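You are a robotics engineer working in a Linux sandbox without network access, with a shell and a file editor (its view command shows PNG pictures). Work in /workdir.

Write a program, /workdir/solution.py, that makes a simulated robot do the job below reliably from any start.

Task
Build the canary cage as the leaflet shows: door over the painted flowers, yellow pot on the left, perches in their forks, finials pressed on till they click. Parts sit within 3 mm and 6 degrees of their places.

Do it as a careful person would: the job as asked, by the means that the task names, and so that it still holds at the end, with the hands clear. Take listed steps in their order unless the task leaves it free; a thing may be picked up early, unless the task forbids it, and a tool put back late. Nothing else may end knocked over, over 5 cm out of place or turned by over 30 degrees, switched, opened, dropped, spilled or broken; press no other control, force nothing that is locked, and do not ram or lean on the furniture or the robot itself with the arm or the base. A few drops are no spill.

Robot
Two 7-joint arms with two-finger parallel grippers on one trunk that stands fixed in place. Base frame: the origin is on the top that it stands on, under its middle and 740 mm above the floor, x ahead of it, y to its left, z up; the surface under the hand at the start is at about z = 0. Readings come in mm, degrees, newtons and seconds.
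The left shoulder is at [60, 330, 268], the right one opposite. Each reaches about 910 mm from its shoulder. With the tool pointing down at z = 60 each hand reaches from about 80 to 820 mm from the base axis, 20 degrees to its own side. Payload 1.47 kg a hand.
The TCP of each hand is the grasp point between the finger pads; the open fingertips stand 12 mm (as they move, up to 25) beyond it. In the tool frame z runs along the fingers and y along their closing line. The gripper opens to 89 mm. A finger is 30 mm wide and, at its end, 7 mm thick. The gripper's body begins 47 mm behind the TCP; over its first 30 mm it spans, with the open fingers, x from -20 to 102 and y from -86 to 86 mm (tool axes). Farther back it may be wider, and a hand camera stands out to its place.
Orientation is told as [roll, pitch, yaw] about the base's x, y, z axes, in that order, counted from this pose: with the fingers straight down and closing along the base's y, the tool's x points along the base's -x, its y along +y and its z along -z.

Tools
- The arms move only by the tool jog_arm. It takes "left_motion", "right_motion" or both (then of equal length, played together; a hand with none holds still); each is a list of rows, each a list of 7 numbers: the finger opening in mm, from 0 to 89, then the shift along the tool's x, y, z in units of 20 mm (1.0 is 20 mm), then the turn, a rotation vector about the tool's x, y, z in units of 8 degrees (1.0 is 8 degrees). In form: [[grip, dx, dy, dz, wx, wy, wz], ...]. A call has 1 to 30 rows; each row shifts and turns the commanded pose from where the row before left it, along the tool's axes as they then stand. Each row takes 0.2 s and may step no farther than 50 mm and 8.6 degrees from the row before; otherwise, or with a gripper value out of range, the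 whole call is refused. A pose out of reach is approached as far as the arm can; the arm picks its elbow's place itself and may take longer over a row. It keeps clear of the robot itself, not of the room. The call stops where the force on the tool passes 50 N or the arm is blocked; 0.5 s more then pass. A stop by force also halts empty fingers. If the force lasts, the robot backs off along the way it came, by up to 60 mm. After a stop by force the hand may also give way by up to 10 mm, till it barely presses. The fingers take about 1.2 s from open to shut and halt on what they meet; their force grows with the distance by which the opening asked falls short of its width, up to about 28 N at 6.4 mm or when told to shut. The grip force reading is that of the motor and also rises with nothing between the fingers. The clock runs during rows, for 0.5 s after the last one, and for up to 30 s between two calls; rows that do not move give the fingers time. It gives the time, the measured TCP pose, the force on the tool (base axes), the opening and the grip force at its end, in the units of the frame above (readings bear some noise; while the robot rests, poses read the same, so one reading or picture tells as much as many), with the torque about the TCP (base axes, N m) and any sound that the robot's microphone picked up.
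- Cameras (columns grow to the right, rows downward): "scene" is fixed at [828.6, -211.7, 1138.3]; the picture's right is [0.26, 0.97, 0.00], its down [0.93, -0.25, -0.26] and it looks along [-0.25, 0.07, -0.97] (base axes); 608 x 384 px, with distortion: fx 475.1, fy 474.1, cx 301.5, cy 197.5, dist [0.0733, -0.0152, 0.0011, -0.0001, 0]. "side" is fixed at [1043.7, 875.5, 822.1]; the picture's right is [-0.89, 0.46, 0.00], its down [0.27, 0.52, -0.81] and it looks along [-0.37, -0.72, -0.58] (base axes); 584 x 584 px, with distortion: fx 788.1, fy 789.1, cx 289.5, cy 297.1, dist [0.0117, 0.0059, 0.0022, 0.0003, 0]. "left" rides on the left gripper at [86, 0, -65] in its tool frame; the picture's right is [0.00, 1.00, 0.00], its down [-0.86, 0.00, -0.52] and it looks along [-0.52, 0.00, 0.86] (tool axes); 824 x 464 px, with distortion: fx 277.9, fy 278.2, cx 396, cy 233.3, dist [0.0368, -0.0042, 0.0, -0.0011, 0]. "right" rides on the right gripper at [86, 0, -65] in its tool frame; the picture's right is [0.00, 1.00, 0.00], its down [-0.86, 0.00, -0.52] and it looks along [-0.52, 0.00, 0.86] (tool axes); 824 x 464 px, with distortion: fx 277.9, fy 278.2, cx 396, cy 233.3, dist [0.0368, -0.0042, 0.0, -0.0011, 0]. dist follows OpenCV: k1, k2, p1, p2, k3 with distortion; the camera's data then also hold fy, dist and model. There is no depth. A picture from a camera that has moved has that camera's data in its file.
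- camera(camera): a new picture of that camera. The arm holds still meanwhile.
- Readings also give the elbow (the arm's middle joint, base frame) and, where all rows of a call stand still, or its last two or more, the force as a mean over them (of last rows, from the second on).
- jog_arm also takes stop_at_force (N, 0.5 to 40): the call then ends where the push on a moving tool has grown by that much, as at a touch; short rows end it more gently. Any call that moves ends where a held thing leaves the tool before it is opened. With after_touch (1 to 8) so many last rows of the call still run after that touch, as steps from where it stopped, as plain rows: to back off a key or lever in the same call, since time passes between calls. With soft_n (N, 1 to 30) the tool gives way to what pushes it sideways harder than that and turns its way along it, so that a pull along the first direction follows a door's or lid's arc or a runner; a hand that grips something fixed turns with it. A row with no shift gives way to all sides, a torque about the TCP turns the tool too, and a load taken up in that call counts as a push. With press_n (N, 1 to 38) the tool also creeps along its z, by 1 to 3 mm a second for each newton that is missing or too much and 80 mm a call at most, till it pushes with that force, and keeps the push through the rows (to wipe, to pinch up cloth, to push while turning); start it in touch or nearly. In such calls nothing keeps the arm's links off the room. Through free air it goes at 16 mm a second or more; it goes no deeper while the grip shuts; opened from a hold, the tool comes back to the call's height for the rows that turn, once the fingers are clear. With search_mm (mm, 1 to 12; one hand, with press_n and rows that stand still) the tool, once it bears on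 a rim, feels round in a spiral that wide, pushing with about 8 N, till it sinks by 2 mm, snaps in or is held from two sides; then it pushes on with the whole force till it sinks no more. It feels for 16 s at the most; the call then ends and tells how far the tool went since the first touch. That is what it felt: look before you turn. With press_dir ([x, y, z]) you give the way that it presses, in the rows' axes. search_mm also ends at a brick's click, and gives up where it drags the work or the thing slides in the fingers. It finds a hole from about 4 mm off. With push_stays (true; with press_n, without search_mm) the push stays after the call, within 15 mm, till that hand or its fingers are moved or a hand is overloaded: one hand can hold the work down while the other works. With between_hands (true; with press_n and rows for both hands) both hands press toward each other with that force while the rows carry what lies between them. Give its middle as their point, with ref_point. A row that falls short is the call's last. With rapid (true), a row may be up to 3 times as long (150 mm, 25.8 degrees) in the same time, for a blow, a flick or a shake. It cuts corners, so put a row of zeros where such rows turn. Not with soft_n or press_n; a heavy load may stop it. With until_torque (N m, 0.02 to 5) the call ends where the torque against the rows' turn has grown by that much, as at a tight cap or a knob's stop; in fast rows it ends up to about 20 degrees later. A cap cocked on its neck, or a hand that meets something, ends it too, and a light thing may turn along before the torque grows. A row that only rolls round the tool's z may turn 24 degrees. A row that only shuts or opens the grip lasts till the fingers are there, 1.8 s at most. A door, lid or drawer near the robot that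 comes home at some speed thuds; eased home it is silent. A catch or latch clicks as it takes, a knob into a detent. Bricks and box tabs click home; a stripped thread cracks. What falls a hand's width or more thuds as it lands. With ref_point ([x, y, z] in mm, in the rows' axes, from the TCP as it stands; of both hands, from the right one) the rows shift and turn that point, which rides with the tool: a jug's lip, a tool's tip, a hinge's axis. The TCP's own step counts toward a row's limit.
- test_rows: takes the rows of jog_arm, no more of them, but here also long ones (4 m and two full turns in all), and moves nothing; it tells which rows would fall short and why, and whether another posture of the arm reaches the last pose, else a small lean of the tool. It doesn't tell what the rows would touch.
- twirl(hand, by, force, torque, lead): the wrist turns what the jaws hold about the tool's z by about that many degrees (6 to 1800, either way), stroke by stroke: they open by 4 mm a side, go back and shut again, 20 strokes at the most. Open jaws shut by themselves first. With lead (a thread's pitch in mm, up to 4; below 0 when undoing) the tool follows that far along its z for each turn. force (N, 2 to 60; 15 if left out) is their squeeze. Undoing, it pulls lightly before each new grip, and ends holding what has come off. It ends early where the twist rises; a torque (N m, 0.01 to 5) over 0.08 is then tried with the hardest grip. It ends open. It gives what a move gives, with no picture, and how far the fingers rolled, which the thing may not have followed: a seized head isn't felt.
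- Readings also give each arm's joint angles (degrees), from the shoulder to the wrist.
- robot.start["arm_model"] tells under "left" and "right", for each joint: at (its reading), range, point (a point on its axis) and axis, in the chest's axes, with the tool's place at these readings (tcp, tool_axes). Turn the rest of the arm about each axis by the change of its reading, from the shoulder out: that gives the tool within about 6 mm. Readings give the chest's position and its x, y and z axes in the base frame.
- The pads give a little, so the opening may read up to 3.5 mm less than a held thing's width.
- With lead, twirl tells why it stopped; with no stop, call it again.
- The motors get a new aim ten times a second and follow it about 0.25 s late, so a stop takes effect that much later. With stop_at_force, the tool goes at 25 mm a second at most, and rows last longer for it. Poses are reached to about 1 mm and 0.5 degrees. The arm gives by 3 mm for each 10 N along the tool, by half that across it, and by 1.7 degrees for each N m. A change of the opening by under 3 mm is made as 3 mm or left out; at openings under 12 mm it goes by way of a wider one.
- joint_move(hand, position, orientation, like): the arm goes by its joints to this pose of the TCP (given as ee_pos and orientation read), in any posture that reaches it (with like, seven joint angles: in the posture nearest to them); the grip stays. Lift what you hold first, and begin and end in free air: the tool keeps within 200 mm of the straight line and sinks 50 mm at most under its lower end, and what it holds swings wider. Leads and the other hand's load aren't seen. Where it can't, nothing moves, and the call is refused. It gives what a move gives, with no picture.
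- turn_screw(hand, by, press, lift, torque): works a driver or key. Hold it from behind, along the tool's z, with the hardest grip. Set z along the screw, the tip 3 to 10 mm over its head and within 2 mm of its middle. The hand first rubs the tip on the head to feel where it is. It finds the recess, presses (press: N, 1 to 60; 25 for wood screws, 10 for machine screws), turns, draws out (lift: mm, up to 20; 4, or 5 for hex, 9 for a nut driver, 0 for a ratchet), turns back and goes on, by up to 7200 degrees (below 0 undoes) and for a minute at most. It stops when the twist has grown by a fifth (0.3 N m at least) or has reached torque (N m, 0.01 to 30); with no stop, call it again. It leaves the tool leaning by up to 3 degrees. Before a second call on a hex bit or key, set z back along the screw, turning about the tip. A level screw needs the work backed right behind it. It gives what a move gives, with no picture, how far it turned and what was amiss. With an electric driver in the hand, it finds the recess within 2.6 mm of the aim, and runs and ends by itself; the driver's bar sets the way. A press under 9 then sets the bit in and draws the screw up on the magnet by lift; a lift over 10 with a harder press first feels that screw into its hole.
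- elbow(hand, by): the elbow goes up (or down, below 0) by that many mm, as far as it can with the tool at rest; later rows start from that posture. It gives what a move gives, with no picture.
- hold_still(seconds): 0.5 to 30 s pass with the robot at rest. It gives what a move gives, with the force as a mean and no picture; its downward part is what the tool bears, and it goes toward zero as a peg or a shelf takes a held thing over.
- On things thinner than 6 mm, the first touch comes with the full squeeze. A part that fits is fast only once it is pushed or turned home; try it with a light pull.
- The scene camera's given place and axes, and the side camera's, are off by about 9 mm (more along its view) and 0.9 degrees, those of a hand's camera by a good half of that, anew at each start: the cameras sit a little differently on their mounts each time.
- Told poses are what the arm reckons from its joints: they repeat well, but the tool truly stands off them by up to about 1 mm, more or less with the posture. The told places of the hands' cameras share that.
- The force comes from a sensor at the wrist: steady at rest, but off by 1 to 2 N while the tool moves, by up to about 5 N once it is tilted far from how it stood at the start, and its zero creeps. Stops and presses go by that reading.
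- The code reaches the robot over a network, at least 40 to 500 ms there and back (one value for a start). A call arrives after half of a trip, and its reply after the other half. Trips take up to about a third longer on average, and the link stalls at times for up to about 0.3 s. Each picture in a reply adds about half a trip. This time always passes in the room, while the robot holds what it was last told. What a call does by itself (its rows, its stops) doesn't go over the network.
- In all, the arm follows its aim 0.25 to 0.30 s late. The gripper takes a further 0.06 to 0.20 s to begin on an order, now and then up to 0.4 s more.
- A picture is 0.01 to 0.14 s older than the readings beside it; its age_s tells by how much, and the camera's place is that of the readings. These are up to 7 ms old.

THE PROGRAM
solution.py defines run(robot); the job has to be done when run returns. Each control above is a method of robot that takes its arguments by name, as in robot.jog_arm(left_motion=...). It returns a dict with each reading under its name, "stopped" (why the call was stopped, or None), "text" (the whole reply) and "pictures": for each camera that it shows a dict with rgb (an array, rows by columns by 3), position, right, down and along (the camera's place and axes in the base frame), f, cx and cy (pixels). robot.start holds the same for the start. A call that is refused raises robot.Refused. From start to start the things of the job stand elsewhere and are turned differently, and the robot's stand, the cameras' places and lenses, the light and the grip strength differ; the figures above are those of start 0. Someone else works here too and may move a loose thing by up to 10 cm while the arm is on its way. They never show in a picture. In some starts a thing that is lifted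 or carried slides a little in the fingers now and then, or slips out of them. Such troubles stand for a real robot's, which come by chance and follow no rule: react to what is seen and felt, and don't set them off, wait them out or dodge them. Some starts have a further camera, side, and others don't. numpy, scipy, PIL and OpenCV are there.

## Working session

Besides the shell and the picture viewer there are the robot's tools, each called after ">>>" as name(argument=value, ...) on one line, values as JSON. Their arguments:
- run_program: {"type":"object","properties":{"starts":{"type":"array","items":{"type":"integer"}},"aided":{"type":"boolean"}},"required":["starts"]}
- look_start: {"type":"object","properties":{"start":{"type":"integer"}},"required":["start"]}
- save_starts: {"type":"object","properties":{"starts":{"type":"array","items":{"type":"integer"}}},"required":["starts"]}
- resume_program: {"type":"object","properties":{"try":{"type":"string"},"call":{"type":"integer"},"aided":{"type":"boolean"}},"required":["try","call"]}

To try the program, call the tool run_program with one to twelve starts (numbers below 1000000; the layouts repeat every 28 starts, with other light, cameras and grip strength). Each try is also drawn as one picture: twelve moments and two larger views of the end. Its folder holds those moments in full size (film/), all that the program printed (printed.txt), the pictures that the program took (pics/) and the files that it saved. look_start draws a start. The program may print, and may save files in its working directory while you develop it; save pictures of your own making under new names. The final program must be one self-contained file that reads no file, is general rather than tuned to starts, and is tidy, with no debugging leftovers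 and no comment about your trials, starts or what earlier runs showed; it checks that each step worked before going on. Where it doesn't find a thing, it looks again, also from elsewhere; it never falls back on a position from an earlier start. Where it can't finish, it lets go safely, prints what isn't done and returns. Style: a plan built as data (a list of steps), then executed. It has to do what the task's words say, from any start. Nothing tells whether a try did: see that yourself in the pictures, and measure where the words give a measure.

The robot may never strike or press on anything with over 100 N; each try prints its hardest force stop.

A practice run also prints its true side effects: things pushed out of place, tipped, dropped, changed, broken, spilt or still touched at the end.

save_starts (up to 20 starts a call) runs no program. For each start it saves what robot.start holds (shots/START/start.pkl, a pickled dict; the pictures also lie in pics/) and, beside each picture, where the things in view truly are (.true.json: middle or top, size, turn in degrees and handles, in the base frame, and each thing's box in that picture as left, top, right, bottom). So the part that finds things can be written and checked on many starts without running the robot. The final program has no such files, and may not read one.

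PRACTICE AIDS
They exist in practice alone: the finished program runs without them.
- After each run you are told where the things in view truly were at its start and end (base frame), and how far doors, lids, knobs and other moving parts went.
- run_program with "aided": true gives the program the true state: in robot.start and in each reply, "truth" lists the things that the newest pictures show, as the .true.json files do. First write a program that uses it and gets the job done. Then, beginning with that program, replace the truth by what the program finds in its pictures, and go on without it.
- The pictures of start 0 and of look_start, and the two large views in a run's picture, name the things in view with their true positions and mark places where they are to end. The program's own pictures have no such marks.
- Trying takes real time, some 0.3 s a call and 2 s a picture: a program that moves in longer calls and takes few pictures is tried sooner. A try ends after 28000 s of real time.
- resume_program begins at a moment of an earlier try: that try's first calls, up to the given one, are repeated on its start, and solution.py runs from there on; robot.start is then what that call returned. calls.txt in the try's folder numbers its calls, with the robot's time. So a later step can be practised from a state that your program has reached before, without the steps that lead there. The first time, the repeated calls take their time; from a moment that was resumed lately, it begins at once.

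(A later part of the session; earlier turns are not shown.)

```bash
cd /workdir; ls; wc -l src/*; cat build.sh; cat src/a_models.py
```

```text
build.sh
dev
pics
runs
shots
solution.py
src
src_034
start0
v
   618 src/a_models.py
   471 src/b_vision.py
   281 src/c_arm.py
   273 src/d_plan.py
   294 src/e_look.py
   512 src/f_work.py
  2449 total
#!/bin/bash
# usage: build.sh final | build.sh dev [last step] | build.sh resume RUNDIR STEP [last step]
cd /workdir
cat src/*.py > solution.py
if [ "$1" = dev ]; then cat dev/z_log.py >> solution.py; echo "_RESUME=None;_LAST=${2:-None};_OVERLAYS=${OV:-1};_DROPS=${DROPS:-dict()};_SKIP=${SKIP:-()}" >> solution.py; fi
if [ "$1" = resume ]; then cat dev/z_log.py >> solution.py; python -c "
import pickle,sys
b=open('runs/$2/st/$3.pkl','rb').read();print('_RESUME=',b,';_LAST=${4:-None};_OVERLAYS=1;_DROPS=${DROPS:-dict()};_SKIP=${SKIP:-()}');print('resume at call',pickle.loads(b)['n'],file=sys.stderr)" >> solution.py; fi
python -c "exec(open('/workdir/solution.py').read().replace(\"open('log.txt', 'w')\",'None').replace(\"open('fits.pkl', 'wb')\",'None'))"
"""Builds the canary cage with two arms.

The parts are found by matching their known shapes and colours to camera pictures.  The job is
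a list of steps (see make_plan); each step is planned against what was seen, measured again just
before the fingers close and just before the part goes in, and checked afterwards.
Lengths are in mm, angles in degrees, and a pose is a 4 x 4 matrix in the robot's base frame.
"""
import copy
import itertools
import re
from contextlib import contextmanager, suppress
from dataclasses import dataclass, field
from functools import cache, cached_property, reduce

import cv2
import numpy as np
from scipy.ndimage import gaussian_filter
from scipy.optimize import least_squares
from scipy.spatial.transform import Rotation


class Trouble(Exception):
    """Something did not go as meant; the text says what."""


class NoWay(Trouble):
    """An arm can't get to a pose; it has not moved."""


class Lost(Trouble):
    """A thing is nowhere to be seen."""


class Slipped(Trouble):
    """The part has left the fingers."""


# ------------------------------------------------------------------------------------ geometry

X, Y, Z = 0, 1, 2
inv = np.linalg.inv


def shift(x=0.0, y=0.0, z=0.0):
    """Translation; arrays of numbers give an array of poses."""
    offset = np.stack(np.broadcast_arrays(x, y, z), -1)
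    pose = np.broadcast_to(np.eye(4), offset.shape[:-1] + (4, 4)).copy()
    pose[..., :3, 3] = offset
    return pose


def turn(axis, degrees):
    """Rotation about a coordinate axis; an array of angles gives an array of poses."""
    angle = np.radians(degrees)
    pose = np.broadcast_to(np.eye(4), np.shape(angle) + (4, 4)).copy()
    i, j = (axis + 1) % 3, (axis + 2) % 3
    pose[..., i, i] = pose[..., j, j] = np.cos(angle)
    pose[..., j, i] = np.sin(angle)
    pose[..., i, j] = -np.sin(angle)
    return pose


def flat(x, y, z=0.0, yaw=0.0):
    return shift(x, y, z) @ turn(Z, yaw)


def levelled(pose):
    """The pose on the table that is nearest to this one."""
    return flat(*pose[:2, 3], 0, np.degrees(np.arctan2(pose[Y, X], pose[X, X])))


def nudge(six):
    """The pose of a translation and a rotation vector."""
    pose = shift(*six[:3])
    pose[:3, :3] = Rotation.from_rotvec(six[3:6], degrees=True).as_matrix()
    return pose


def as_six(pose):
    return np.r_[pose[:3, 3], Rotation.from_matrix(pose[:3, :3]).as_rotvec(degrees=True)]


def apply(pose, points):
    return points @ np.swapaxes(pose[..., :3, :3], -1, -2) + pose[..., None, :3, 3]


def norm(vectors):
    return np.linalg.norm(vectors, axis=-1)


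def unit(vectors):
    return vectors / np.maximum(norm(vectors), 1e-9)[..., None]


def angle_between(a, b):
    return np.degrees(np.arccos(np.clip(np.sum(unit(a) * unit(b), -1), -1, 1)))


def grid(*values):
    return np.array(list(itertools.product(*values)), float)


@dataclass
class Solid:
    """A box, or a cylinder along its z."""
    pose: np.ndarray
    half: np.ndarray
    round: bool = False

    def moved(self, pose):
        return Solid(pose @ self.pose, self.half, self.round)

    def skin(self):
        x, y, z = self.half
        ring = circle(x, 0, count=12)[:, :3] if self.round else np.vstack(
            [corners(2 * x, 2 * y, 0), rectangle(2 * x, 2 * y, 0, spacing=12)[:, :3]])
        return apply(self.pose @ shift(z=np.linspace(-z, z, 2 + int(z / 6))), ring).reshape(-1, 3)


def box(length, width, low, high, x=0.0, y=0.0):
    return Solid(shift(x, y, (low + high) / 2), np.array([length, width, high - low]) / 2)


def cylinder(radius, low, high, x=0.0, y=0.0):
    return Solid(shift(x, y, (low + high) / 2), np.array([radius, radius, (high - low) / 2]), True)


def slices(profile, step):
    """Cylinders that make up a surface turned about z."""
    radii, heights = np.array(profile).T
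    cuts = np.linspace(heights[0], heights[-1], 2 + int(np.ptp(heights) / step))
    return [cylinder(np.interp((a + b) / 2, heights, radii), a - 0.4, b + 0.4)
            for a, b in zip(cuts, cuts[1:])]


def distance_to(solids, points):
    """Signed distance from each point to the nearest solid."""
    points = np.asarray(points, np.float32)
    nearest = np.full(points.shape[:-1], 1e4, np.float32)
    for solid in solids:
        pose = solid.pose.astype(np.float32)
        x, y, z = np.moveaxis(np.abs((points - pose[:3, 3]) @ pose[:3, :3]), -1, 0)
        a, b, c = solid.half.astype(np.float32)
        x, y = (np.hypot(x, y) - a, x - 1e4) if solid.round else (x - a, y - b)
        z = z - c
        outside = np.sqrt(np.maximum(x, 0) ** 2 + np.maximum(y, 0) ** 2 + np.maximum(z, 0) ** 2)
        nearest = np.minimum(nearest, outside + np.minimum(np.maximum(np.maximum(x, y), z), 0))
    return nearest


def hidden_by(solids, points, eye, grow=-0.55):
    """Which of the points a solid hides from the eye."""
    hidden = np.zeros(len(points), bool)
    for solid in solids:
        start = (points - solid.pose[:3, 3]) @ solid.pose[:3, :3]
        way = (eye - points) @ solid.pose[:3, :3] + 1e-9
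        half = solid.half + grow
        a, b = (-half - start) / way, (half - start) / way
        enter, leave = np.minimum(a, b).max(1), np.maximum(a, b).min(1)
        if solid.round:
            size = np.sum(way[:, :2] ** 2, 1)
            middle = -np.sum(start[:, :2] * way[:, :2], 1) / size
            spread = middle ** 2 - (np.sum(start[:, :2] ** 2, 1) - half[0] ** 2) / size
            spread = np.sqrt(np.maximum(spread, 0))
            enter, leave = np.maximum(enter, middle - spread), np.minimum(leave, middle + spread)
        hidden |= np.maximum(enter, 0) < np.minimum(leave, 1)
    return hidden


# ------------------------------------------------------------------------------------- gripper

DOWN = np.diag([-1.0, 1.0, -1.0, 1.0])      # the tool at roll, pitch and yaw 0
EYE = shift(86, 0, -65) @ turn(Y, -31.15) @ turn(Z, 90)      # a hand's camera in the tool frame


def fingertip(opening):
    """How far the fingertips stand beyond the TCP."""
    return np.sqrt(55 ** 2 - (opening / 2 - 9) ** 2) - 30.04


def gripper_spheres(opening):
    """Rows of x, y, z and radius that cover the hand; the radii include a safety margin."""
    tip, y = fingertip(opening), opening / 2
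    knuckle = 42 + 0.42 * opening, -46 - 0.2 * opening
    side = [(x, y + 3.5, tip - 3.5, 4.4) for x in (-12.5, -4, 4, 12.5)]
    side += [(x, y + 7, tip - z, 8.5) for x in (-9.5, 0, 9.5) for z in (15, 26, 37)]
    side += [(x, y + 9, tip - 52, 12) for x in (-7, 7)]
    side += [(0, (y + 9 + knuckle[0]) / 2, (tip - 50 + knuckle[1]) / 2, 14), (0, *knuckle, 17)]
    side += [(x, 40, -60, 18) for x in (-9, 25)] + [(8, 24, z, 35) for z in (-77, -110, -145)]
    middle = [(85, 0, -77, 29), (55, 0, -105, 18), (-42, 0, -97, 29), (-42, 0, -124, 29),
              (0, 0, -180, 52), (0, 0, -225, 55), (0, 0, -270, 55)]
    return np.vstack([side, np.array(side) * (1, -1, 1, 1), middle])


def finger_solids(opening):
    """What the hand's own camera sees of the fingers."""
    tip, solids = fingertip(opening), []
    for sign in (-1, 1):
        solids += [box(34, 9, tip - 45, tip + 1, y=sign * (opening / 2 + 3.5)),
                   box(34, 16, tip - 60, tip - 8, y=sign * (opening / 2 + 7)),
                   box(34, 46, tip - 90, tip - 48, y=sign * (opening / 2 + 23))]
    return solids


@dataclass
class Grasp:
    tool: np.ndarray        # the tool's pose in the part's frame
    width: float            # of the part between the pads
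    opening: float          # of the fingers on their way in and out
    cost: float = 0.0
    steady: bool = True     # good enough to fit the part into the cage with


def pinch(at, width, gap, cost=0.0, steady=True):
    """The grasp that has its fingertips at the pose `at`."""
    return Grasp(at @ shift(z=-fingertip(width)), width, width + 2 * gap, cost, steady)


def from_above(x, y, z, yaw, tilt=0.0):
    """Fingers down, the camera toward `yaw`; a tilt above 0 swings the camera upward."""
    return flat(x, y, z, yaw + 180) @ DOWN @ turn(Y, tilt)


# --------------------------------------------------------------------------------- part models

SOCKETS = ((-105, -70), (105, -70), (105, 70), (-105, 70))
MAT_TOP, TRAY_FLOOR, BASE_TOP, POST_TOP, ROOF_TOP = 14.0, 27.5, 34.0, 175.0, 182.0
HALF_TURN = turn(Z, np.array([0, 180]))
ANY_TURN = turn(Z, np.arange(0, 360, 15))


def line(a, b, spacing=8.0):
    """Points along an edge, each followed by the edge's direction."""
    a, b = np.array(a, float), np.array(b, float)
    count = max(3, int(norm(b - a) / spacing))
    along = (np.arange(count)[:, None] + 1) / (count + 1)
    return np.c_[a + (b - a) * along, np.tile(unit(b - a), (count, 1))]


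def loop(corners, spacing=8.0):
    return np.vstack([line(a, b, spacing) for a, b in zip(corners, np.roll(corners, -1, 0))])


def corners(length, width, z, x=0.0, y=0.0):
    return np.array([(x + a * length / 2, y + b * width / 2, z)
                     for a, b in ((-1, -1), (1, -1), (1, 1), (-1, 1))])


def rectangle(length, width, z, x=0.0, y=0.0, spacing=8.0):
    return loop(corners(length, width, z, x, y), spacing)


def uprights(length, width, low, high, x=0.0, y=0.0, spacing=8.0):
    return np.vstack([line(p, p + (0, 0, high - low), spacing)
                      for p in corners(length, width, low, x, y)])


def circle(radius, z, x=0.0, y=0.0, count=24):
    a = np.arange(count) * 2 * np.pi / count
    return np.c_[x + radius * np.cos(a), y + radius * np.sin(a), z + 0 * a,
                 -np.sin(a), np.cos(a), 0 * a]


def marks(colour, weight, *groups):
    """Points that show a colour, or (with a weight below 0) that lie just beside it."""
    return colour, weight, np.vstack([points[:, :3] for points in groups])


@dataclass
class Model:
    """Shape and looks of one kind of thing.  Its origin is the middle of its underside."""
    colours: tuple
    solids: list
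    edges: list                                         # sharp edges, as from line()
    marks: list = field(default_factory=list)           # for finding it from afar
    profile: tuple = ()                                 # (r, z) points of a surface turned about z
    opaque: list = None                                 # where that differs from the solids
    plinth: int = 0                                     # so many of the solids are a mere mat
    rests: list = field(default_factory=lambda: [np.eye(4)])    # ways to lie on a level top
    grounds: tuple = (0.0, MAT_TOP)                     # heights of the tops it may lie on
    symmetry: np.ndarray = field(default_factory=lambda: np.eye(4)[None])
    flips: tuple = ()                                   # poses that look much the same, but are not
    grasps: list = field(default_factory=list)
    round: bool = False
    sheet: object = None                                # of a panel: the model of it as seen edge on
    tint: float = 0.8                                   # how much its colour counts at its edges
    faint: float = 0.0                                  # share of its edges that shade may hide
    sure: float = 0.68                                  # score from which it counts as recognised
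    lift: float = 30.0                                  # rise that frees it from where it is kept
    play: tuple = (2, 0.5, 2, 0.7, 2, 0.7)              # how it may shift and turn in the fingers

    @cached_property
    def spheres(self):
        """Rows of x, y, z and radius that stand for the thing while it is carried."""
        rows = []
        for solid in self.solids:
            radius = solid.half.min()
            reach = solid.half - radius
            centres = grid(*[np.linspace(-r, r, 1 + int(np.ceil(r / 11))) for r in reach])
            grown = radius * (1.1 if solid.round else 1.3)
            rows.append(np.c_[apply(solid.pose, centres), np.full(len(centres), grown)])
        return np.vstack(rows)

    @cached_property
    def skin(self):
        """Points all over its surface."""
        return np.vstack([solid.skin() for solid in self.solids])

    @cached_property
    def middle(self):
        return (self.spheres[:, :3].min(0) + self.spheres[:, :3].max(0)) / 2

    @cached_property
    def size(self):
        return 2 * (norm(self.spheres[:, :3] - self.middle) + self.spheres[:, 3]).max()


def base_model():
    return Model(
        ('green',), [box(250, 180, 0, 34)],
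        [rectangle(250, 180, 34), rectangle(172, 102, 34), rectangle(250, 180, 0, spacing=20)]
        + [rectangle(21, 21, 34, x, y, spacing=4) for x, y in SOCKETS],
        [marks('green', 1, rectangle(230, 160, 34, spacing=20), rectangle(190, 120, 34, spacing=20)),
         marks('green', -0.7, rectangle(280, 210, 25, spacing=25)),
         marks('red', -0.7, grid((-60, 0, 60), (-35, 0, 35), [34]))],
        grounds=(0.0,), symmetry=HALF_TURN, lift=0.0,
        grasps=[pinch(from_above(x, y, 27, yaw + side), 39, 8)
                for x, y, yaw in ((0, 70.5, 0), (0, -70.5, 0), (105.5, 0, 90), (-105.5, 0, 90))
                for side in (0, 180)])


def tray_model():
    walls = [box(170, 1.5, 0, 18, y=s * 49.25) for s in (-1, 1)]
    walls += [box(1.5, 100, 0, 18, x=s * 84.25) for s in (-1, 1)]
    floor = np.vstack([grid(np.linspace(-72, 72, 9), (-36, -28, 28, 36), [6]),
                       grid((-55, -20, 0, 20, 55), (-8, 8), [6])])
    beside = rectangle(196, 126, 10, spacing=16)
    return Model(
        ('sand', 'grey'),
        walls + [box(170, 100, 0, 3.5)] + [cylinder(21.5, 3.5, 12.3, x) for x in (-55, 55)],
        [rectangle(170, 100, 18), rectangle(167, 97, 3.5)]
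        + [circle(r, 12.3, x) for x in (-55, 55) for r in (19, 21.5)],
        [marks('sand', 1, floor), marks('sand', -0.8, beside),
         marks('mat', 0.2, beside), marks('mat', -0.5, floor)],
        symmetry=HALF_TURN, lift=40.0, play=(2, 0.7, 2, 3, 2, 0.7),
        grasps=[pinch(from_above(x, -48.7, 5.5, yaw), 3, 6.5, abs(x) / 20)
                for yaw in (0, 180) for x in (0, -20, 20)])


def roof_model():
    return Model(
        ('green', 'red'),
        [box(244, 174, 0, 7), box(180, 130, 7, 20), box(150, 108, 20, 35), box(110, 70, 35, 49),
         cylinder(13, 49, 74), box(28, 5, 74, 101)],
        [rectangle(244, 174, 7), rectangle(180, 130, 7, spacing=10)]
        + [circle(4, 7, x, y, 10) for x, y in SOCKETS],
        [marks('red', 0.5, grid(np.linspace(-75, 75, 6), (-50, -25, 25, 50), [20])),
         marks('green', 0.5, rectangle(220, 156, 7, spacing=22)),
         marks('green', -0.4, rectangle(270, 200, 7, spacing=25))],
        opaque=[box(244, 174, 0, 7), box(150, 106, 7, 20), box(110, 72, 20, 35),
                box(80, 44, 35, 49), cylinder(13, 49, 74)],
        symmetry=HALF_TURN, lift=50.0, play=(2, 0.7, 2, 2, 3, 2),
        grasps=[pinch(from_above(0, 0, 57 + abs(tilt) / 6, yaw, tilt), 26, 9, abs(yaw) / 40)
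                for yaw in (0, -25, 25) for tilt in (0, -15, 15)])


def about(height, turns):
    """Turns about a point on the z axis."""
    return shift(z=height) @ turns @ shift(z=-height)


def post_model():
    """The grooves are in the +x and +y faces."""
    groove = [line((5.4, -3.7, 165), (5.4, 3.7, 165))]
    groove += [line((5.4, y, 165), (10, y, 165)) for y in (-3.7, 3.7)]
    groove += [line((10, y, 28), (10, y, 165), 14) for y in (-3.7, 3.7)]
    rolls = turn(Z, np.arange(0, 360, 90))
    grasps = [pinch(from_above(0, 0, 152, yaw, tilt) @ shift(z=10), 20, 7, (tilt / 30) ** 2)
              for yaw, tilt in grid(range(0, 360, 90), range(-30, 31, 15))]
    grasps += [pinch(from_above(0, 0, z, yaw, tilt) @ shift(z=depth), 20, 6, 1 + abs(z - 70) / 60 - depth / 8, False)
               for yaw, z, (tilt, depth) in itertools.product(
                   range(0, 360, 90), (25, 55, 85, 115, 145), ((90, 7), (-90, 7), (65, 1), (-65, 1), (115, 1), (-115, 1)))]
    return Model(
        ('wood',), [box(20, 20, 0, 165), cylinder(3, 165, 184)],
        [rectangle(20, 20, 165, spacing=2.5), rectangle(20, 20, 2, spacing=2.5),
         uprights(20, 20, 2, 165)] + groove + [edge[:, [1, 0, 2, 4, 3, 5]] for edge in groove],
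        [marks('wood', 1, grid([0], [0], np.linspace(8, 158, 16))),
         marks('wood', -0.7, grid((-19, 19), (-19, 19), np.linspace(8, 158, 6)),
               grid([0], [0], (-10, -18)))],
        profile=((3, 166), (3, 180)), rests=[np.eye(4), shift(z=10) @ turn(Y, 90)],
        flips=(*rolls[1:], *about(82.5, turn(X, 180) @ rolls)),
        tint=0.3, sure=0.45, lift=36.0, play=(1.5, 0.4, 1.5, 0.5, 1, 0.7), grasps=grasps)


def panel_grasps(end, forks):
    """Grasps on a panel; the steady ones are on its top rail and let the camera see its foot."""
    grasps = []
    for yaw, x, depth, tilt in grid((0, 180), (0, 28, 48, 68), (19, 32), range(-40, 41, 10)):
        at = turn(Z, yaw) @ from_above(x, 0, 134, 0, tilt) @ shift(z=depth - 6)
        grasp = pinch(at, 6, 7, (tilt / 25) ** 2 + (x / 70) ** 2 + (depth - 19) / 60)
        eye = turn(Z, yaw) @ grasp.tool @ EYE
        foot = apply(inv(eye), np.array([[end, 0, 0]]))[0]
        on_pads = x < end - 26 and depth + abs(tilt) / 2.5 < 45
        if on_pads and eye[X, 3] > end + 8 and -0.75 < foot[Y] / foot[Z] < 0.1:
            grasps.append(grasp)
    # By the faces, at any edge.
    for side, along, yaw, tilt in grid(range(0, 360, 90), np.linspace(-1, 1, 5), (0, 180), range(-50, 51, 25)):
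        half, out = (70, end) if side % 180 else (end, 70)
        at = shift(z=70) @ turn(Y, side) @ from_above(along * (half - 14), 0, out - 6, yaw, tilt)
        grasp = pinch(at @ shift(z=8), 6, 4, 1 + abs(along) / 2 + abs(tilt) / 60, False)
        hand = gripper_spheres(grasp.opening)
        if np.all(distance_to([box(2 * end, 6, 0, 140)], apply(grasp.tool, hand[:, :3])) > hand[:, 3]):
            grasps.append(grasp)
    # Through the bars by a stile, or by a fork, for when it lies flat.
    for x, z, face, yaw, depth in grid((6 - end, end - 6), (37, 101), (90, -90), (90, -90), (1.5, 4.5)):
        at = shift(x, 0, z) @ turn(X, face) @ from_above(0, 0, -depth, yaw)
        grasps.append(pinch(at, 12, 1.7, 4 - depth / 2, False))
    for x, yaw in grid((-44, 44), (90, -90)) if forks else ():
        grasps.append(pinch(shift(x, 0, 72) @ turn(X, -90) @ from_above(0, 0, 5.5, yaw), 21, 6, 1, False))
    return grasps


def panel_model(length, forks):
    """The forks stand out of the +y face."""
    end = length / 2
    frame = [box(12, 6, 0, 140, x=s * (end - 6)) for s in (-1, 1)]
    frame += [box(length, 6, z, z + 12) for z in (0, 62, 128)]
    holders = [box(21, 14, 63, 81, x, 10) for x in (-44, 44) if forks]
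    edges = []
    for y in (-3, 3):
        edges += [line((12 - end, y, z), (end - 12, y, z)) for z in (0, 128, 140)]
        edges += [line((x, y, 3), (x, y, 137)) for x in (-end, end)]
    edges += [line((x, -3.5, z), (x, 3.5, z), 1.2) for x in (-end, end) for z in (2, 138)]
    edges += [line((x + side, 4, z), (x + side, 17, z), 2)
              for x, side, z in grid((-44, 44), (-10.5, 10.5), (63, 81)) if forks]
    edges += [line((x, y, z + 2), (x, y, z + 48), 12) for x, y, z in grid((12 - end, end - 12), (-3, 3), (12, 76))]
    edges += [line((12 - end, y, z), (end - 12, y, z), 16 if z < 60 else 6)
              for y, z in grid((-3, 3), (12, 62, 74))]
    rails = np.vstack([grid(np.linspace(6 - end, end - 6, 9), [0], (6, 68, 134)),
                       grid((6 - end, end - 6), [0], (21, 37, 53, 85, 101, 117))])
    around = apply(shift(z=70) @ turn(X, 90), rectangle(length + 20, 160, 0, spacing=30)[:, :3])
    windows = grid(np.linspace(26 - end, end - 26, 5), [0], (26, 48, 90, 114))
    spins = turn(Y, np.array([0, 180] if forks else [0, 90, 180, 270]))
    feet = [line((x, y, 0), (x, y, 90), 2) for x, y in grid((-end, end), (-3, 3))]
    feet += [line((x, -3, 0), (x, 3, 0), 0.8) for x in (-end, end)]
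    return Model(
        ('wood',), [box(length, 6, 0, 140)] + holders, edges,
        [marks('wood', 1, rails), marks('wood', -0.6, around, windows)]
        + [marks('green', 0.45, grid((-52, -36, 36, 52), (8, 14), (66, 78)))] * forks,
        opaque=frame + holders,
        symmetry=np.eye(4)[None] if forks else HALF_TURN,
        flips=(*about(70, spins[1:]), *about(70, spins @ turn(Z, 180))[:2 * forks]),
        sheet=Model(('wood',), [box(length, 6, 0, 140)], feet, tint=0.4),
        tint=0.3, sure=0.4, play=(1, 0.4, 0.5, 0.9, 0.2, 0.1),
        grasps=panel_grasps(end, forks))


def perch_model():
    """Its z runs along the stick, from the middle."""
    rolls = turn(Z, np.arange(0, 360, 10))
    return Model(
        ('bark',), [cylinder(6, -65, 65)], [circle(6, z, count=16) for z in (-65, 65)],
        [marks('bark', 1, grid([0], [0], np.linspace(-60, 60, 14))),
         marks('bark', -0.7, grid([0], (-12, 12), np.linspace(-60, 60, 7)),
               grid([0], [0], (-78, -72, 72, 78)))],
        profile=((6, -65), (6, 65)),
        rests=[shift(z=6) @ turn(Y, -90)], round=True, tint=0.5, faint=0.14,
        play=(1.5, 0.4, 1, 0.5, 1, 0.5),
        symmetry=np.vstack([rolls, turn(X, 180) @ rolls]),
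        grasps=[pinch(turn(Y, 90) @ from_above(0, 0, 0, 0, tilt) @ shift(z=depth), 12, 4,
                      (tilt / 20) ** 2 + (8 - depth) / 5)
                for tilt in (0, -12, 12, -24, 24) for depth in (7, 4)])


def lathe_grasps(width, length, gap, heights):
    """Grasps on a round part: end to end, or across it with the fingertips at one of the heights."""
    ends = shift(z=length / 2) @ turn(X, 90)
    grasps = [pinch(ends @ from_above(0, 0, -0.28 * width, yaw), length, gap, 2.5, False) for yaw in (0, 180)]
    for tilt, height, aside in grid(range(-60, 61, 15), heights, (-9, -4, 0, 4, 9)):
        cost = (height - heights[0]) / 10 + (aside / 14) ** 2 + abs(tilt) / 80
        if tilt or not aside:
            at = from_above(0, 0, height, 0, tilt) @ shift(x=aside)
            grasps.append(pinch(at, width, gap, cost, abs(tilt) <= 45))
    for tilt, depth in grid((-120, -105, -90, -75, 75, 90, 105, 120), (0.22 * width, 0.3 * width)):
        at = from_above(0, 0, heights[1], 0, tilt) @ shift(z=depth)
        grasps.append(pinch(at, width, gap, 1.2 - depth / width, False))
    return grasps


def pot_model(colour):
    return Model(
        (colour,), [cylinder(18, 0, 30)], [circle(17, 0), circle(18, 30, count=40), circle(15, 30, count=40)],
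        [marks(colour, 1, circle(16, 29, count=12), circle(13, 23, count=8), circle(13, 12, count=8)),
         marks(colour, -0.6, circle(28, 15, count=12), grid([0], [0], (-14, 44)))],
        profile=((17.3, 1), (18, 30)), opaque=slices(((17, 0), (18, 30)), 8),
        rests=[np.eye(4), shift(z=18) @ turn(Y, -90), shift(z=30) @ turn(Y, 180)],
        flips=(about(15, turn(X, 180)),),
        round=True, tint=0.2, symmetry=ANY_TURN, lift=40.0, play=(1.2, 0.5, 1.2, 0.7, 1.2, 0.7),
        grasps=lathe_grasps(36, 30, 7, (12, 16, 20)))


def finial_model():
    profile = (8.7, 0), (8.4, 14), (6, 18.3), (7.3, 21.5), (0.6, 29)
    return Model(
        ('white',), [cylinder(9, 0, 17), cylinder(6, 17, 28)], [circle(4, 0, count=12)],
        [marks('white', 1, grid((-4, 4), (-4, 4), (3, 8, 13)), grid([0], [0], (19, 23))),
         marks('white', -0.8, circle(15, 8, count=10), circle(12, 24, count=6),
               grid([0], [0], (-8, 36)))],
        profile=profile, opaque=slices(profile, 1.5),
        rests=[np.eye(4), shift(z=9) @ turn(Y, -90)], round=True, symmetry=ANY_TURN, lift=40.0,
        flips=(about(13, turn(X, 180)),), faint=0.14, play=(0.8, 0.4, 0.8, 1, 0.8, 0.7),
        grasps=lathe_grasps(18, 29, 5, (3, 6, 9)))


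def fingers_model():
    """The outlines of the wide open fingertips, in the tool frame."""
    edges = [line((13.1, s * 47, 12), (13.1, s * 52, 12), 0.5) for s in (-1, 1)]
    edges += [line((-6, s * 44.95, 11), (11, s * 44.95, 11), 1.5) for s in (-1, 1)]
    return Model(('black',), [], edges)


FINGERS = fingers_model()
POST, PERCH, FINIAL = post_model(), perch_model(), finial_model()
LONG_PANEL, END_PANEL = panel_model(197, True), panel_model(127, False)

# The kit board: a mat with racks that keep the wooden parts.
RACKED = (
    [(f'post {i + 1}', POST, flat(25 - 55 * i, 118, MAT_TOP, 90)) for i in range(4)]
    + [('back panel', LONG_PANEL, flat(-50, -40, MAT_TOP, -90)),
       ('end panel 1', END_PANEL, flat(-148, -5, MAT_TOP, 90)),
       ('end panel 2', END_PANEL, flat(-100, -5, MAT_TOP, 90)),
       ('door panel', LONG_PANEL, flat(5, -40, MAT_TOP, 90))]
    + [(f'perch {i + 1}', PERCH, flat(55 + 43 * i, -70, 28, 90) @ turn(Y, -90)) for i in range(2)])


def board_model():
    racks = [(201, 36, 34, -57.5, 118), (23, 138, 28, -148, -5), (23, 138, 28, -100, -5),
             (23, 208, 28, -50, -40), (23, 208, 28, 5, -40)]
    cradles = [box(21, 8, MAT_TOP, 28, x, -70 + y) for x in (55, 98) for y in (-45, 45)]
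    bare = np.vstack([grid((120, 140, 160), np.linspace(-140, 140, 8), [MAT_TOP]),
                      grid((-160, -120, -80), (-140, -100), [MAT_TOP])])
    return Model(
        ('mat', 'wood'),
        [box(340, 300, 0, MAT_TOP)] + [box(a, b, MAT_TOP, z, x, y) for a, b, z, x, y in racks]
        + cradles,
        [rectangle(340, 300, MAT_TOP)] + [rectangle(*rack, spacing=12) for rack in racks],
        [marks('mat', 0.6, bare), marks('mat', -0.6, rectangle(366, 326, 7, spacing=30)),
         marks('wood', 0.4, *[rectangle(a - 8, b - 8, z, x, y, 40) for a, b, z, x, y in racks])],
        tint=0.5, plinth=1, grounds=(0.0,))


def mat_model():
    """The mat on which roof, tray and finials are laid out."""
    top = grid(np.linspace(-160, 160, 12), np.linspace(-130, 130, 10), [12])
    return Model(
        ('mat',), [box(340, 280, 0, MAT_TOP)], [rectangle(340, 280, MAT_TOP)],
        [marks('mat', 2.5, top), marks('table', -0.6, top, rectangle(325, 265, 12, spacing=12)),
         marks('mat', -1, rectangle(366, 306, 7, spacing=20))],
        grounds=(0.0,), symmetry=HALF_TURN)


def leaflet_model():
    """A sloping sheet on a flat foot; it may also have tipped over backward."""
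    slope = shift(z=3.5) @ turn(X, 61.2)
    columns, rows = np.array([-153, -51, 51, 153]), np.array([45, 132, 218])
    margins = np.vstack([grid(np.r_[columns - 46, 204], range(12, 290, 30), [0]),
                         grid(columns, (6, 96, 185, 292), [0])])
    return Model(
        ('paper',), [box(430, 309, -12, 4, y=151.5).moved(slope), box(430, 200, -4, 6, y=96)],
        [loop(apply(slope, corners(421, 303, 0, y=151.5)), 12), rectangle(421, 189, 3, y=94.5, spacing=12)],
        [marks('paper', 0.6, apply(slope, margins)),
         marks('paper', -0.3, apply(slope, grid(columns, rows, [0]))),
         marks('paper', -0.6, apply(slope, rectangle(456, 335, 0, y=151.5, spacing=30)[:, :3])),
         marks('red', 0.2, apply(slope, grid((128, 140, 166, 178), (30, 45, 60), [0])))],
        opaque=[box(421, 303, -2, 0, y=151.5).moved(slope), box(421, 189, 0, 3, y=94.5)],
        rests=[np.eye(4), shift(z=203) @ turn(X, -103)], grounds=(0.0,), tint=0.3)


class Part:
    """One thing in the room.  It rides on its holder: another part, an arm or nothing."""

    def __init__(self, name, model):
        self.name, self.model = name, model
        self.holder = self.local = None
        self.trace = None       # once it is lost: the pose that it last had

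    @property
    def known(self):
        return self.local is not None

    @property
    def pose(self):
        return self.local if self.holder is None else self.holder.pose @ self.local

    @pose.setter
    def pose(self, pose):
        self.local = pose if self.holder is None else inv(self.holder.pose) @ pose

    def put(self, pose, holder=None):
        self.holder = holder
        self.pose = pose

    def lose(self):
        if self.known:
            self.trace = self.pose
        self.holder = self.local = None

    @property
    def middle(self):
        return apply(self.pose, self.model.middle[None])[0]

    @property
    def bottom(self):
        return apply(self.pose, self.model.skin)[:, Z].min()

    def solids(self, opaque=False):
        pose = self.pose
        return [s.moved(pose) for s in (opaque and self.model.opaque or self.model.solids)]
```

```bash
cd /workdir; cat src/d_plan.py
```

```text
# ------------------------------------------------------------------------------------ planning

BACK_OFF = 55.0         # how far the open hand stands off a grasp before and after it
LEG_COST = 3.0
ROLL_OPENING = 6.0      # fingertips this far apart keep a round part from getting away under them
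MEETING_PLACE = 420, 0, 400     # where one hand passes a part to the other
REST_SPOTS = ((-132, -118), (135, 20), (135, -110), (130, 110))     # bare places of the kit board


@dataclass
class Seat:
    """A place for a part, and how the part goes in: straight down."""
    holder: Part
    local: np.ndarray
    depth: float                # it is home when it has sunk this far below the rim
    hover: float                # where it is measured, above home
    short: float = 0.0          # the fingers may have to let go this far above home
    asides: tuple = ((0, 0),)   # the hand stands off by one of these, in its x and y, to see it
    grooved: bool = False
    final: bool = True

    @property
    def pose(self):
        return self.holder.pose @ self.local

    @property
    def entered(self):
        """The height above home under which the part has surely passed the rim."""
        return self.depth - min(5, (self.depth - self.short) / 2)


@dataclass
class Leg:
    """One carry: an arm takes the part, seen as lying at `source`, and puts it on a seat."""
    arm: object
    grasp: Grasp
    source: np.ndarray
    seat: Seat
    goal: np.ndarray
    cost: float     # of this carry and of those that have to follow it
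    relay: object = None    # the leg of the other arm, if that takes the part over at `goal`


def stances(arm, model, pose, grasps, rise, solids):
    """How well an arm can hold a part at a pose, having come or going up by `rise`.

    Gives a cost for each grasp and each of the part's symmetries; it is infinite where the
    arm does not reach or the hand does not fit.
    """
    tools = pose @ model.symmetry @ np.array([g.tool for g in grasps])[:, None]
    cost = (angle_between(tools[..., :3, Z], np.array([0, 0, -1.0])) / 40) ** 2
    cost[cost > np.array([[2.4 if g.steady or model.round else 4.8] for g in grasps])] = np.inf
    postures = []
    for poses in (shift(z=rise) @ tools, tools, tools @ shift(z=-BACK_OFF)):
        alive = np.isfinite(cost)
        q = np.zeros(cost.shape + (7,))
        q[alive], reached = arm.joints(poses[alive])
        cost[alive] += np.where(reached, arm.strain(q[alive]) / 2, np.inf)
        postures.append(q)
    lifted, at, backed = postures
    cost[np.maximum(np.abs(lifted - at), np.abs(backed - at)).max(-1) > 60] = np.inf
    openings = np.array([g.opening for g in grasps])[:, None]
    for opening in np.unique(openings):
        for q, tightness in ((at, 1.0), ((at + backed) / 2, 0.3), (backed, 0), (lifted, 0)):
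            alive = np.isfinite(cost) & (openings == opening)
            gap = arm.clearance(q[alive], gripper_spheres(opening), solids)
            cost[alive] += np.where(gap > 0, tightness * np.exp(-np.maximum(gap, 0) / 2), np.inf)
    return cost


def loaded_spheres(model, in_hand, width):
    """The spheres of a hand that holds a part."""
    load = np.c_[apply(in_hand, model.spheres[:, :3]), model.spheres[:, 3]]
    return np.vstack([gripper_spheres(width), load])


def rest_seats(model, board, spot):
    """Ways to set a part down on the way, so that it can be taken anew."""
    yaws = range(0, 360, 45)
    if model is POST:
        rests = [turn(Z, yaw) for yaw in yaws]
    elif model.round:
        lying = [rest for rest in model.rests if rest[Z, Z] < 0.5 and rest[Z, Z] > -0.5]
        rests = [rest for rest in model.rests if rest[Z, Z] > 0.5]
        rests += [turn(Z, yaw) @ rest for rest in lying for yaw in yaws]
    else:
        rests = []
    return [Seat(board, shift(*spot, MAT_TOP) @ rest, 0, 30, 3.5 * (model is FINIAL), final=False)
            for rest in rests]


def plan_leg(arms, part, seat, board, solids):
    """The first carry of the cheapest chain of up to three that brings a part to its seat, or None."""
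    model, grasps = part.model, part.model.grasps
    own = np.array([g.cost for g in grasps])

    def table(pose, rise):
        return np.array([stances(arm, model, pose, grasps, rise, solids) for arm in arms])

    def putting(stop):
        costs = table(shift(z=stop.short) @ stop.pose, stop.hover - stop.short)
        if stop.final:
            costs[:, [not g.steady for g in grasps]] = np.inf
        return costs

    def carry(take, put):
        return take.min(2) + put.min(2) + own + LEG_COST

    def feasible(choices):
        """The cheapest of (cost of the rest, seat, table) that has a clear way through the air."""
        totals = np.array([carry(here, put) + rest for rest, _, put in choices])
        for index in np.argsort(totals, axis=None)[:12]:
            c, a, g = np.unravel_index(index, totals.shape)
            if np.isfinite(totals[c, a, g]):
                _, stop, put = choices[c]
                leg = Leg(arms[a], grasps[g], part.pose @ model.symmetry[here[a, g].argmin()],
                          stop, stop.pose @ model.symmetry[put[a, g].argmin()], totals[c, a, g])
                ends = np.array([shift(z=model.lift) @ leg.source, shift(z=stop.hover) @ leg.goal])
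                start, end = leg.arm.joints(ends @ leg.grasp.tool)[0]
                spheres = loaded_spheres(model, inv(leg.grasp.tool), leg.grasp.width)
                if leg.arm.route(start, end, spheres, solids) is not None:
                    return leg
        return None

    here, home = table(part.pose, model.lift), putting(seat)
    direct = feasible([(0.0, seat, home)])
    if (direct and direct.cost < 2 * LEG_COST + 2) or np.isinf(here).all() or np.isinf(home).all():
        return direct
    for spot in REST_SPOTS:
        stops = [stop for stop in rest_seats(model, board, spot) if is_free(model, stop.pose, solids)]
        puts = [putting(stop) for stop in stops]
        takes = [table(stop.pose, model.lift) for stop in stops]
        last = [carry(take, home).min() for take in takes]
        rest = [min(least, min(carry(take, put).min() + more for put, more in zip(puts, last)))
                for take, least in zip(takes, last)]
        leg = stops and feasible(list(zip(rest, stops, puts)))
        if leg:
            return direct if direct and direct.cost < leg.cost else leg
    return direct or (None if model.round else plan_relay(arms, part, seat, here[..., 0] + own, home, solids))


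def meeting(arms, model, grasps, solids):
    """The best pose in mid air in which two arms can both hold a part, with its cost."""
    tools = np.array([grasp.tool for grasp in grasps])
    one, two = tools[:, :3, Z]
    frame = shift(*tools[:, :3, 3].mean(0))
    frame[:3, Y], frame[:3, Z] = unit(two - one) * np.sign(arms[0].shoulder[Y]), -unit(one + two)
    frame[:3, X] = np.cross(frame[:3, Y], frame[:3, Z])
    yaw, pitch, roll = grid((-30, 0, 30), (-30, 0), (-20, 0, 20)).T
    poses = shift(*MEETING_PLACE) @ turn(Z, yaw) @ turn(Y, pitch) @ turn(X, roll) @ inv(frame)
    costs = sum(arm.strain_at(poses @ tool @ shift(z=back))
                for arm, tool in zip(arms, tools) for back in (0, -BACK_OFF)) / 2
    costs[[distance_to(solids, apply(pose, model.spheres[:, :3])).min() < 30 for pose in poses]] = np.inf
    return poses[costs.argmin()], costs.min()


def plan_relay(arms, part, seat, taking, home, solids):
    """Legs that pass a fallen part from hand to hand, once or twice, till it is held rightly; or None."""
    model, grasps = part.model, part.model.grasps
    own, tools = np.array([g.cost for g in grasps]), np.array([g.tool for g in grasps])
    hands = [gripper_spheres(g.opening) for g in grasps]
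    hands = [(apply(tool, hand[:, :3]), hand[:, 3]) for tool, hand in zip(tools, hands)]

    @cache
    def passing(a, g, h):
        """The pose and the cost at which arm a with grasp g hands the part to grasp h."""
        (these, radii), (those, others) = hands[g], hands[h]
        gap = (norm(these[:, None] - those) - radii[:, None] - others).min()
        if gap < 12 or grasps[h].opening < grasps[h].width + 7 or not 40 < angle_between(*tools[[g, h], :3, Z]) < 140:
            return None, np.inf
        pose, cost = meeting((arms[a], arms[1 - a]), model, (grasps[g], grasps[h]), solids)
        return pose, cost + 20 / gap + own[h] + LEG_COST

    def cheapest(costs, count):
        return [g for g in np.argsort(costs)[:count] if np.isfinite(costs[g])]

    chains = [(taking[a, g] + LEG_COST, a, [g], [part.pose]) for a in (0, 1) for g in cheapest(taking[a], 10)]
    for _ in range(2):
        longer = []
        for cost, a, held, poses in chains:
            for h in cheapest(own + np.minimum(home[1 - a].min(1), 3), 60):
                pose, more = passing(a, held[-1], h)
                if np.isfinite(more):
                    longer.append((cost + more, 1 - a, held + [h], poses + [pose]))
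        chains = sorted(longer, key=lambda chain: chain[0])[:12]
        cost, a, held, poses = min(longer, key=lambda chain: chain[0] + home[chain[1], chain[2][-1]].min(),
                                   default=(np.inf, 0, [0], []))
        if np.isfinite(cost + home[a, held[-1]].min()):
            leg, goal = None, seat.pose @ model.symmetry[home[a, held[-1]].argmin()]
            for g, source in zip(held[::-1], poses[::-1]):
                leg, goal, a = Leg(arms[a], grasps[g], source, seat, goal, cost, leg), source, 1 - a
            return leg
    return None


def plan_pushes(arms, pose, solids):
    """Arms and tool poses that put the shut fingertips on top of a finial; the best come first."""
    pushes = [pinch(from_above(0, 0, 29, 0, tilt), 0, 0, (tilt / 15) ** 2) for tilt in range(-30, 31, 10)]
    options = []
    for arm in arms:
        tools = pose @ FINIAL.symmetry @ np.array([push.tool for push in pushes])[:, None]
        costs = stances(arm, FINIAL, pose, pushes, 30, solids) + [[push.cost] for push in pushes]
        costs += norm(arm.joints(tools)[0] - arm.posture) / 100
        options += [(cost, arm, tool) for cost, tool in zip(costs.ravel(), tools.reshape(-1, 4, 4))
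                    if np.isfinite(cost)]
    return [option[1:] for option in sorted(options, key=lambda option: option[0])]


def rolling_ways(part, solids):
    """Ways along which a round, lying part can be rolled into the open; the best come first."""
    skin, axis = apply(part.pose, part.model.skin), part.pose[:3, Z]
    beside = [solid for solid in solids if solid.skin()[:, Z].max() > part.bottom + 4]
    least, options = min(distance_to(beside, skin).min(), 0) - 1, []
    for length in (20, -20, 35, -35, 60, -60) if part.model.round and abs(axis[Z]) < 0.3 else ():
        way = length * unit(np.cross(axis, (0, 0, 1)))
        gaps = distance_to(beside, skin + np.linspace(0.2, 1, 5)[:, None, None] * way).min(1)
        if gaps.min() > least:
            options.append((abs(length) + 0.3 * way[X] - 2 * min(gaps[-1], 16), way))
    return [way for _, way in sorted(options, key=lambda option: option[0])]


def plan_roll(arms, part, solids):
    """An arm, a tool pose and a way by which fingertips roll a part to where it can be gripped."""
    model, hand = part.model, gripper_spheres(ROLL_OPENING)
    skin = apply(part.pose, model.skin)
    yaw, pitch, roll = grid(range(0, 360, 10), (0, -15, -30, 15), (0, -12, 12)).T
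    tools = (from_above(*skin[skin[:, Z] > skin[:, Z].max() - 0.5].mean(0), yaw, pitch) @ turn(X, roll)
             @ shift(12 * np.sign(pitch), 0, -fingertip(ROLL_OPENING) - np.abs(roll) / 6))
    awkward = (roll / 12) ** 2 + (pitch / 15) ** 2 + 8 * np.abs(tools[:, :3, Y] @ part.pose[:3, Z])
    for way in rolling_ways(part, solids):
        there = shift(*way) @ part.pose
        if all(np.isinf(stances(arm, model, there, model.grasps, model.lift, solids)).all() for arm in arms):
            continue
        path = np.vstack([np.linspace(0 * way, way, 4), (0, 0, 30), way + (0, 0, 30)])
        for arm in sorted(arms, key=lambda arm: norm(part.middle - arm.shoulder)):
            q, reached = arm.joints(shift(*path.T) @ tools[:, None])
            fits = reached.all(1) & (np.ptp(q, axis=1).max(1) < 60) & (arm.clearance(q, hand, solids).min(1) > 0)
            if fits.any():
                return arm, tools[np.where(fits, awkward + arm.strain(q).max(1), np.inf).argmin()], way
    raise Trouble(f'no grasp brings the {part.name} to its place')


def is_free(model, pose, solids):
    """Whether a part could stand at a pose with room round it."""
    points = apply(pose, model.spheres[:, :3])
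    points[:, Z] = np.maximum(points[:, Z], MAT_TOP + 9)
    beside = [s for s in solids if s.pose[Z, 3] + s.half[Z] > MAT_TOP + 2]
    return np.all(distance_to(beside, points) > model.spheres[:, 3] + 6)


def viewpoints(arm, points, distances, solids, screens, gap, normal=None):
    """Tool poses from which the hand's camera looks at the points, with its rays and their costs.

    It is to look from above, or else along the normal of a face.
    """
    sight = np.array([-np.sin(np.radians(22)), 0, np.cos(np.radians(22))])
    pitches = (-15, 0, 20, 35) if normal is None else (-50, -35, -20, 0)
    rows = grid(range(0, 360, 20), pitches, (-20, 0, 20), distances)
    yaw, pitch, roll, distance = rows.T
    back = -EYE[:3, 3] - distance[:, None] * sight
    tools = from_above(*points.mean(0), yaw, pitch) @ turn(X, roll) @ shift(*back.T)
    q, reached = arm.joints(tools)
    reached[reached] = arm.clearance(q[reached], arm.spheres, solids) > gap
    tools, q, rows = tools[reached], q[reached], rows[reached]
    rays = tools[:, :3, :3] @ sight
    hidden = [hidden_by(screens, points, (tool @ EYE)[:3, 3]).mean() for tool in tools]
    aslant = np.degrees(np.arccos(np.abs(rays[:, Z] if normal is None else rays @ normal).clip(0, 1)))
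    cost = (arm.strain(q) + 8 * np.array(hidden) + 3 * (rows[:, 3] / distances[0] - 1)
            + (rows[:, 2] / 30) ** 2 + (rows[:, 1] / 45) ** 2 + norm(q - arm.posture) / 200
            + (aslant / (35 if normal is None else 22)) ** 2)
    return tools, rays, cost
```

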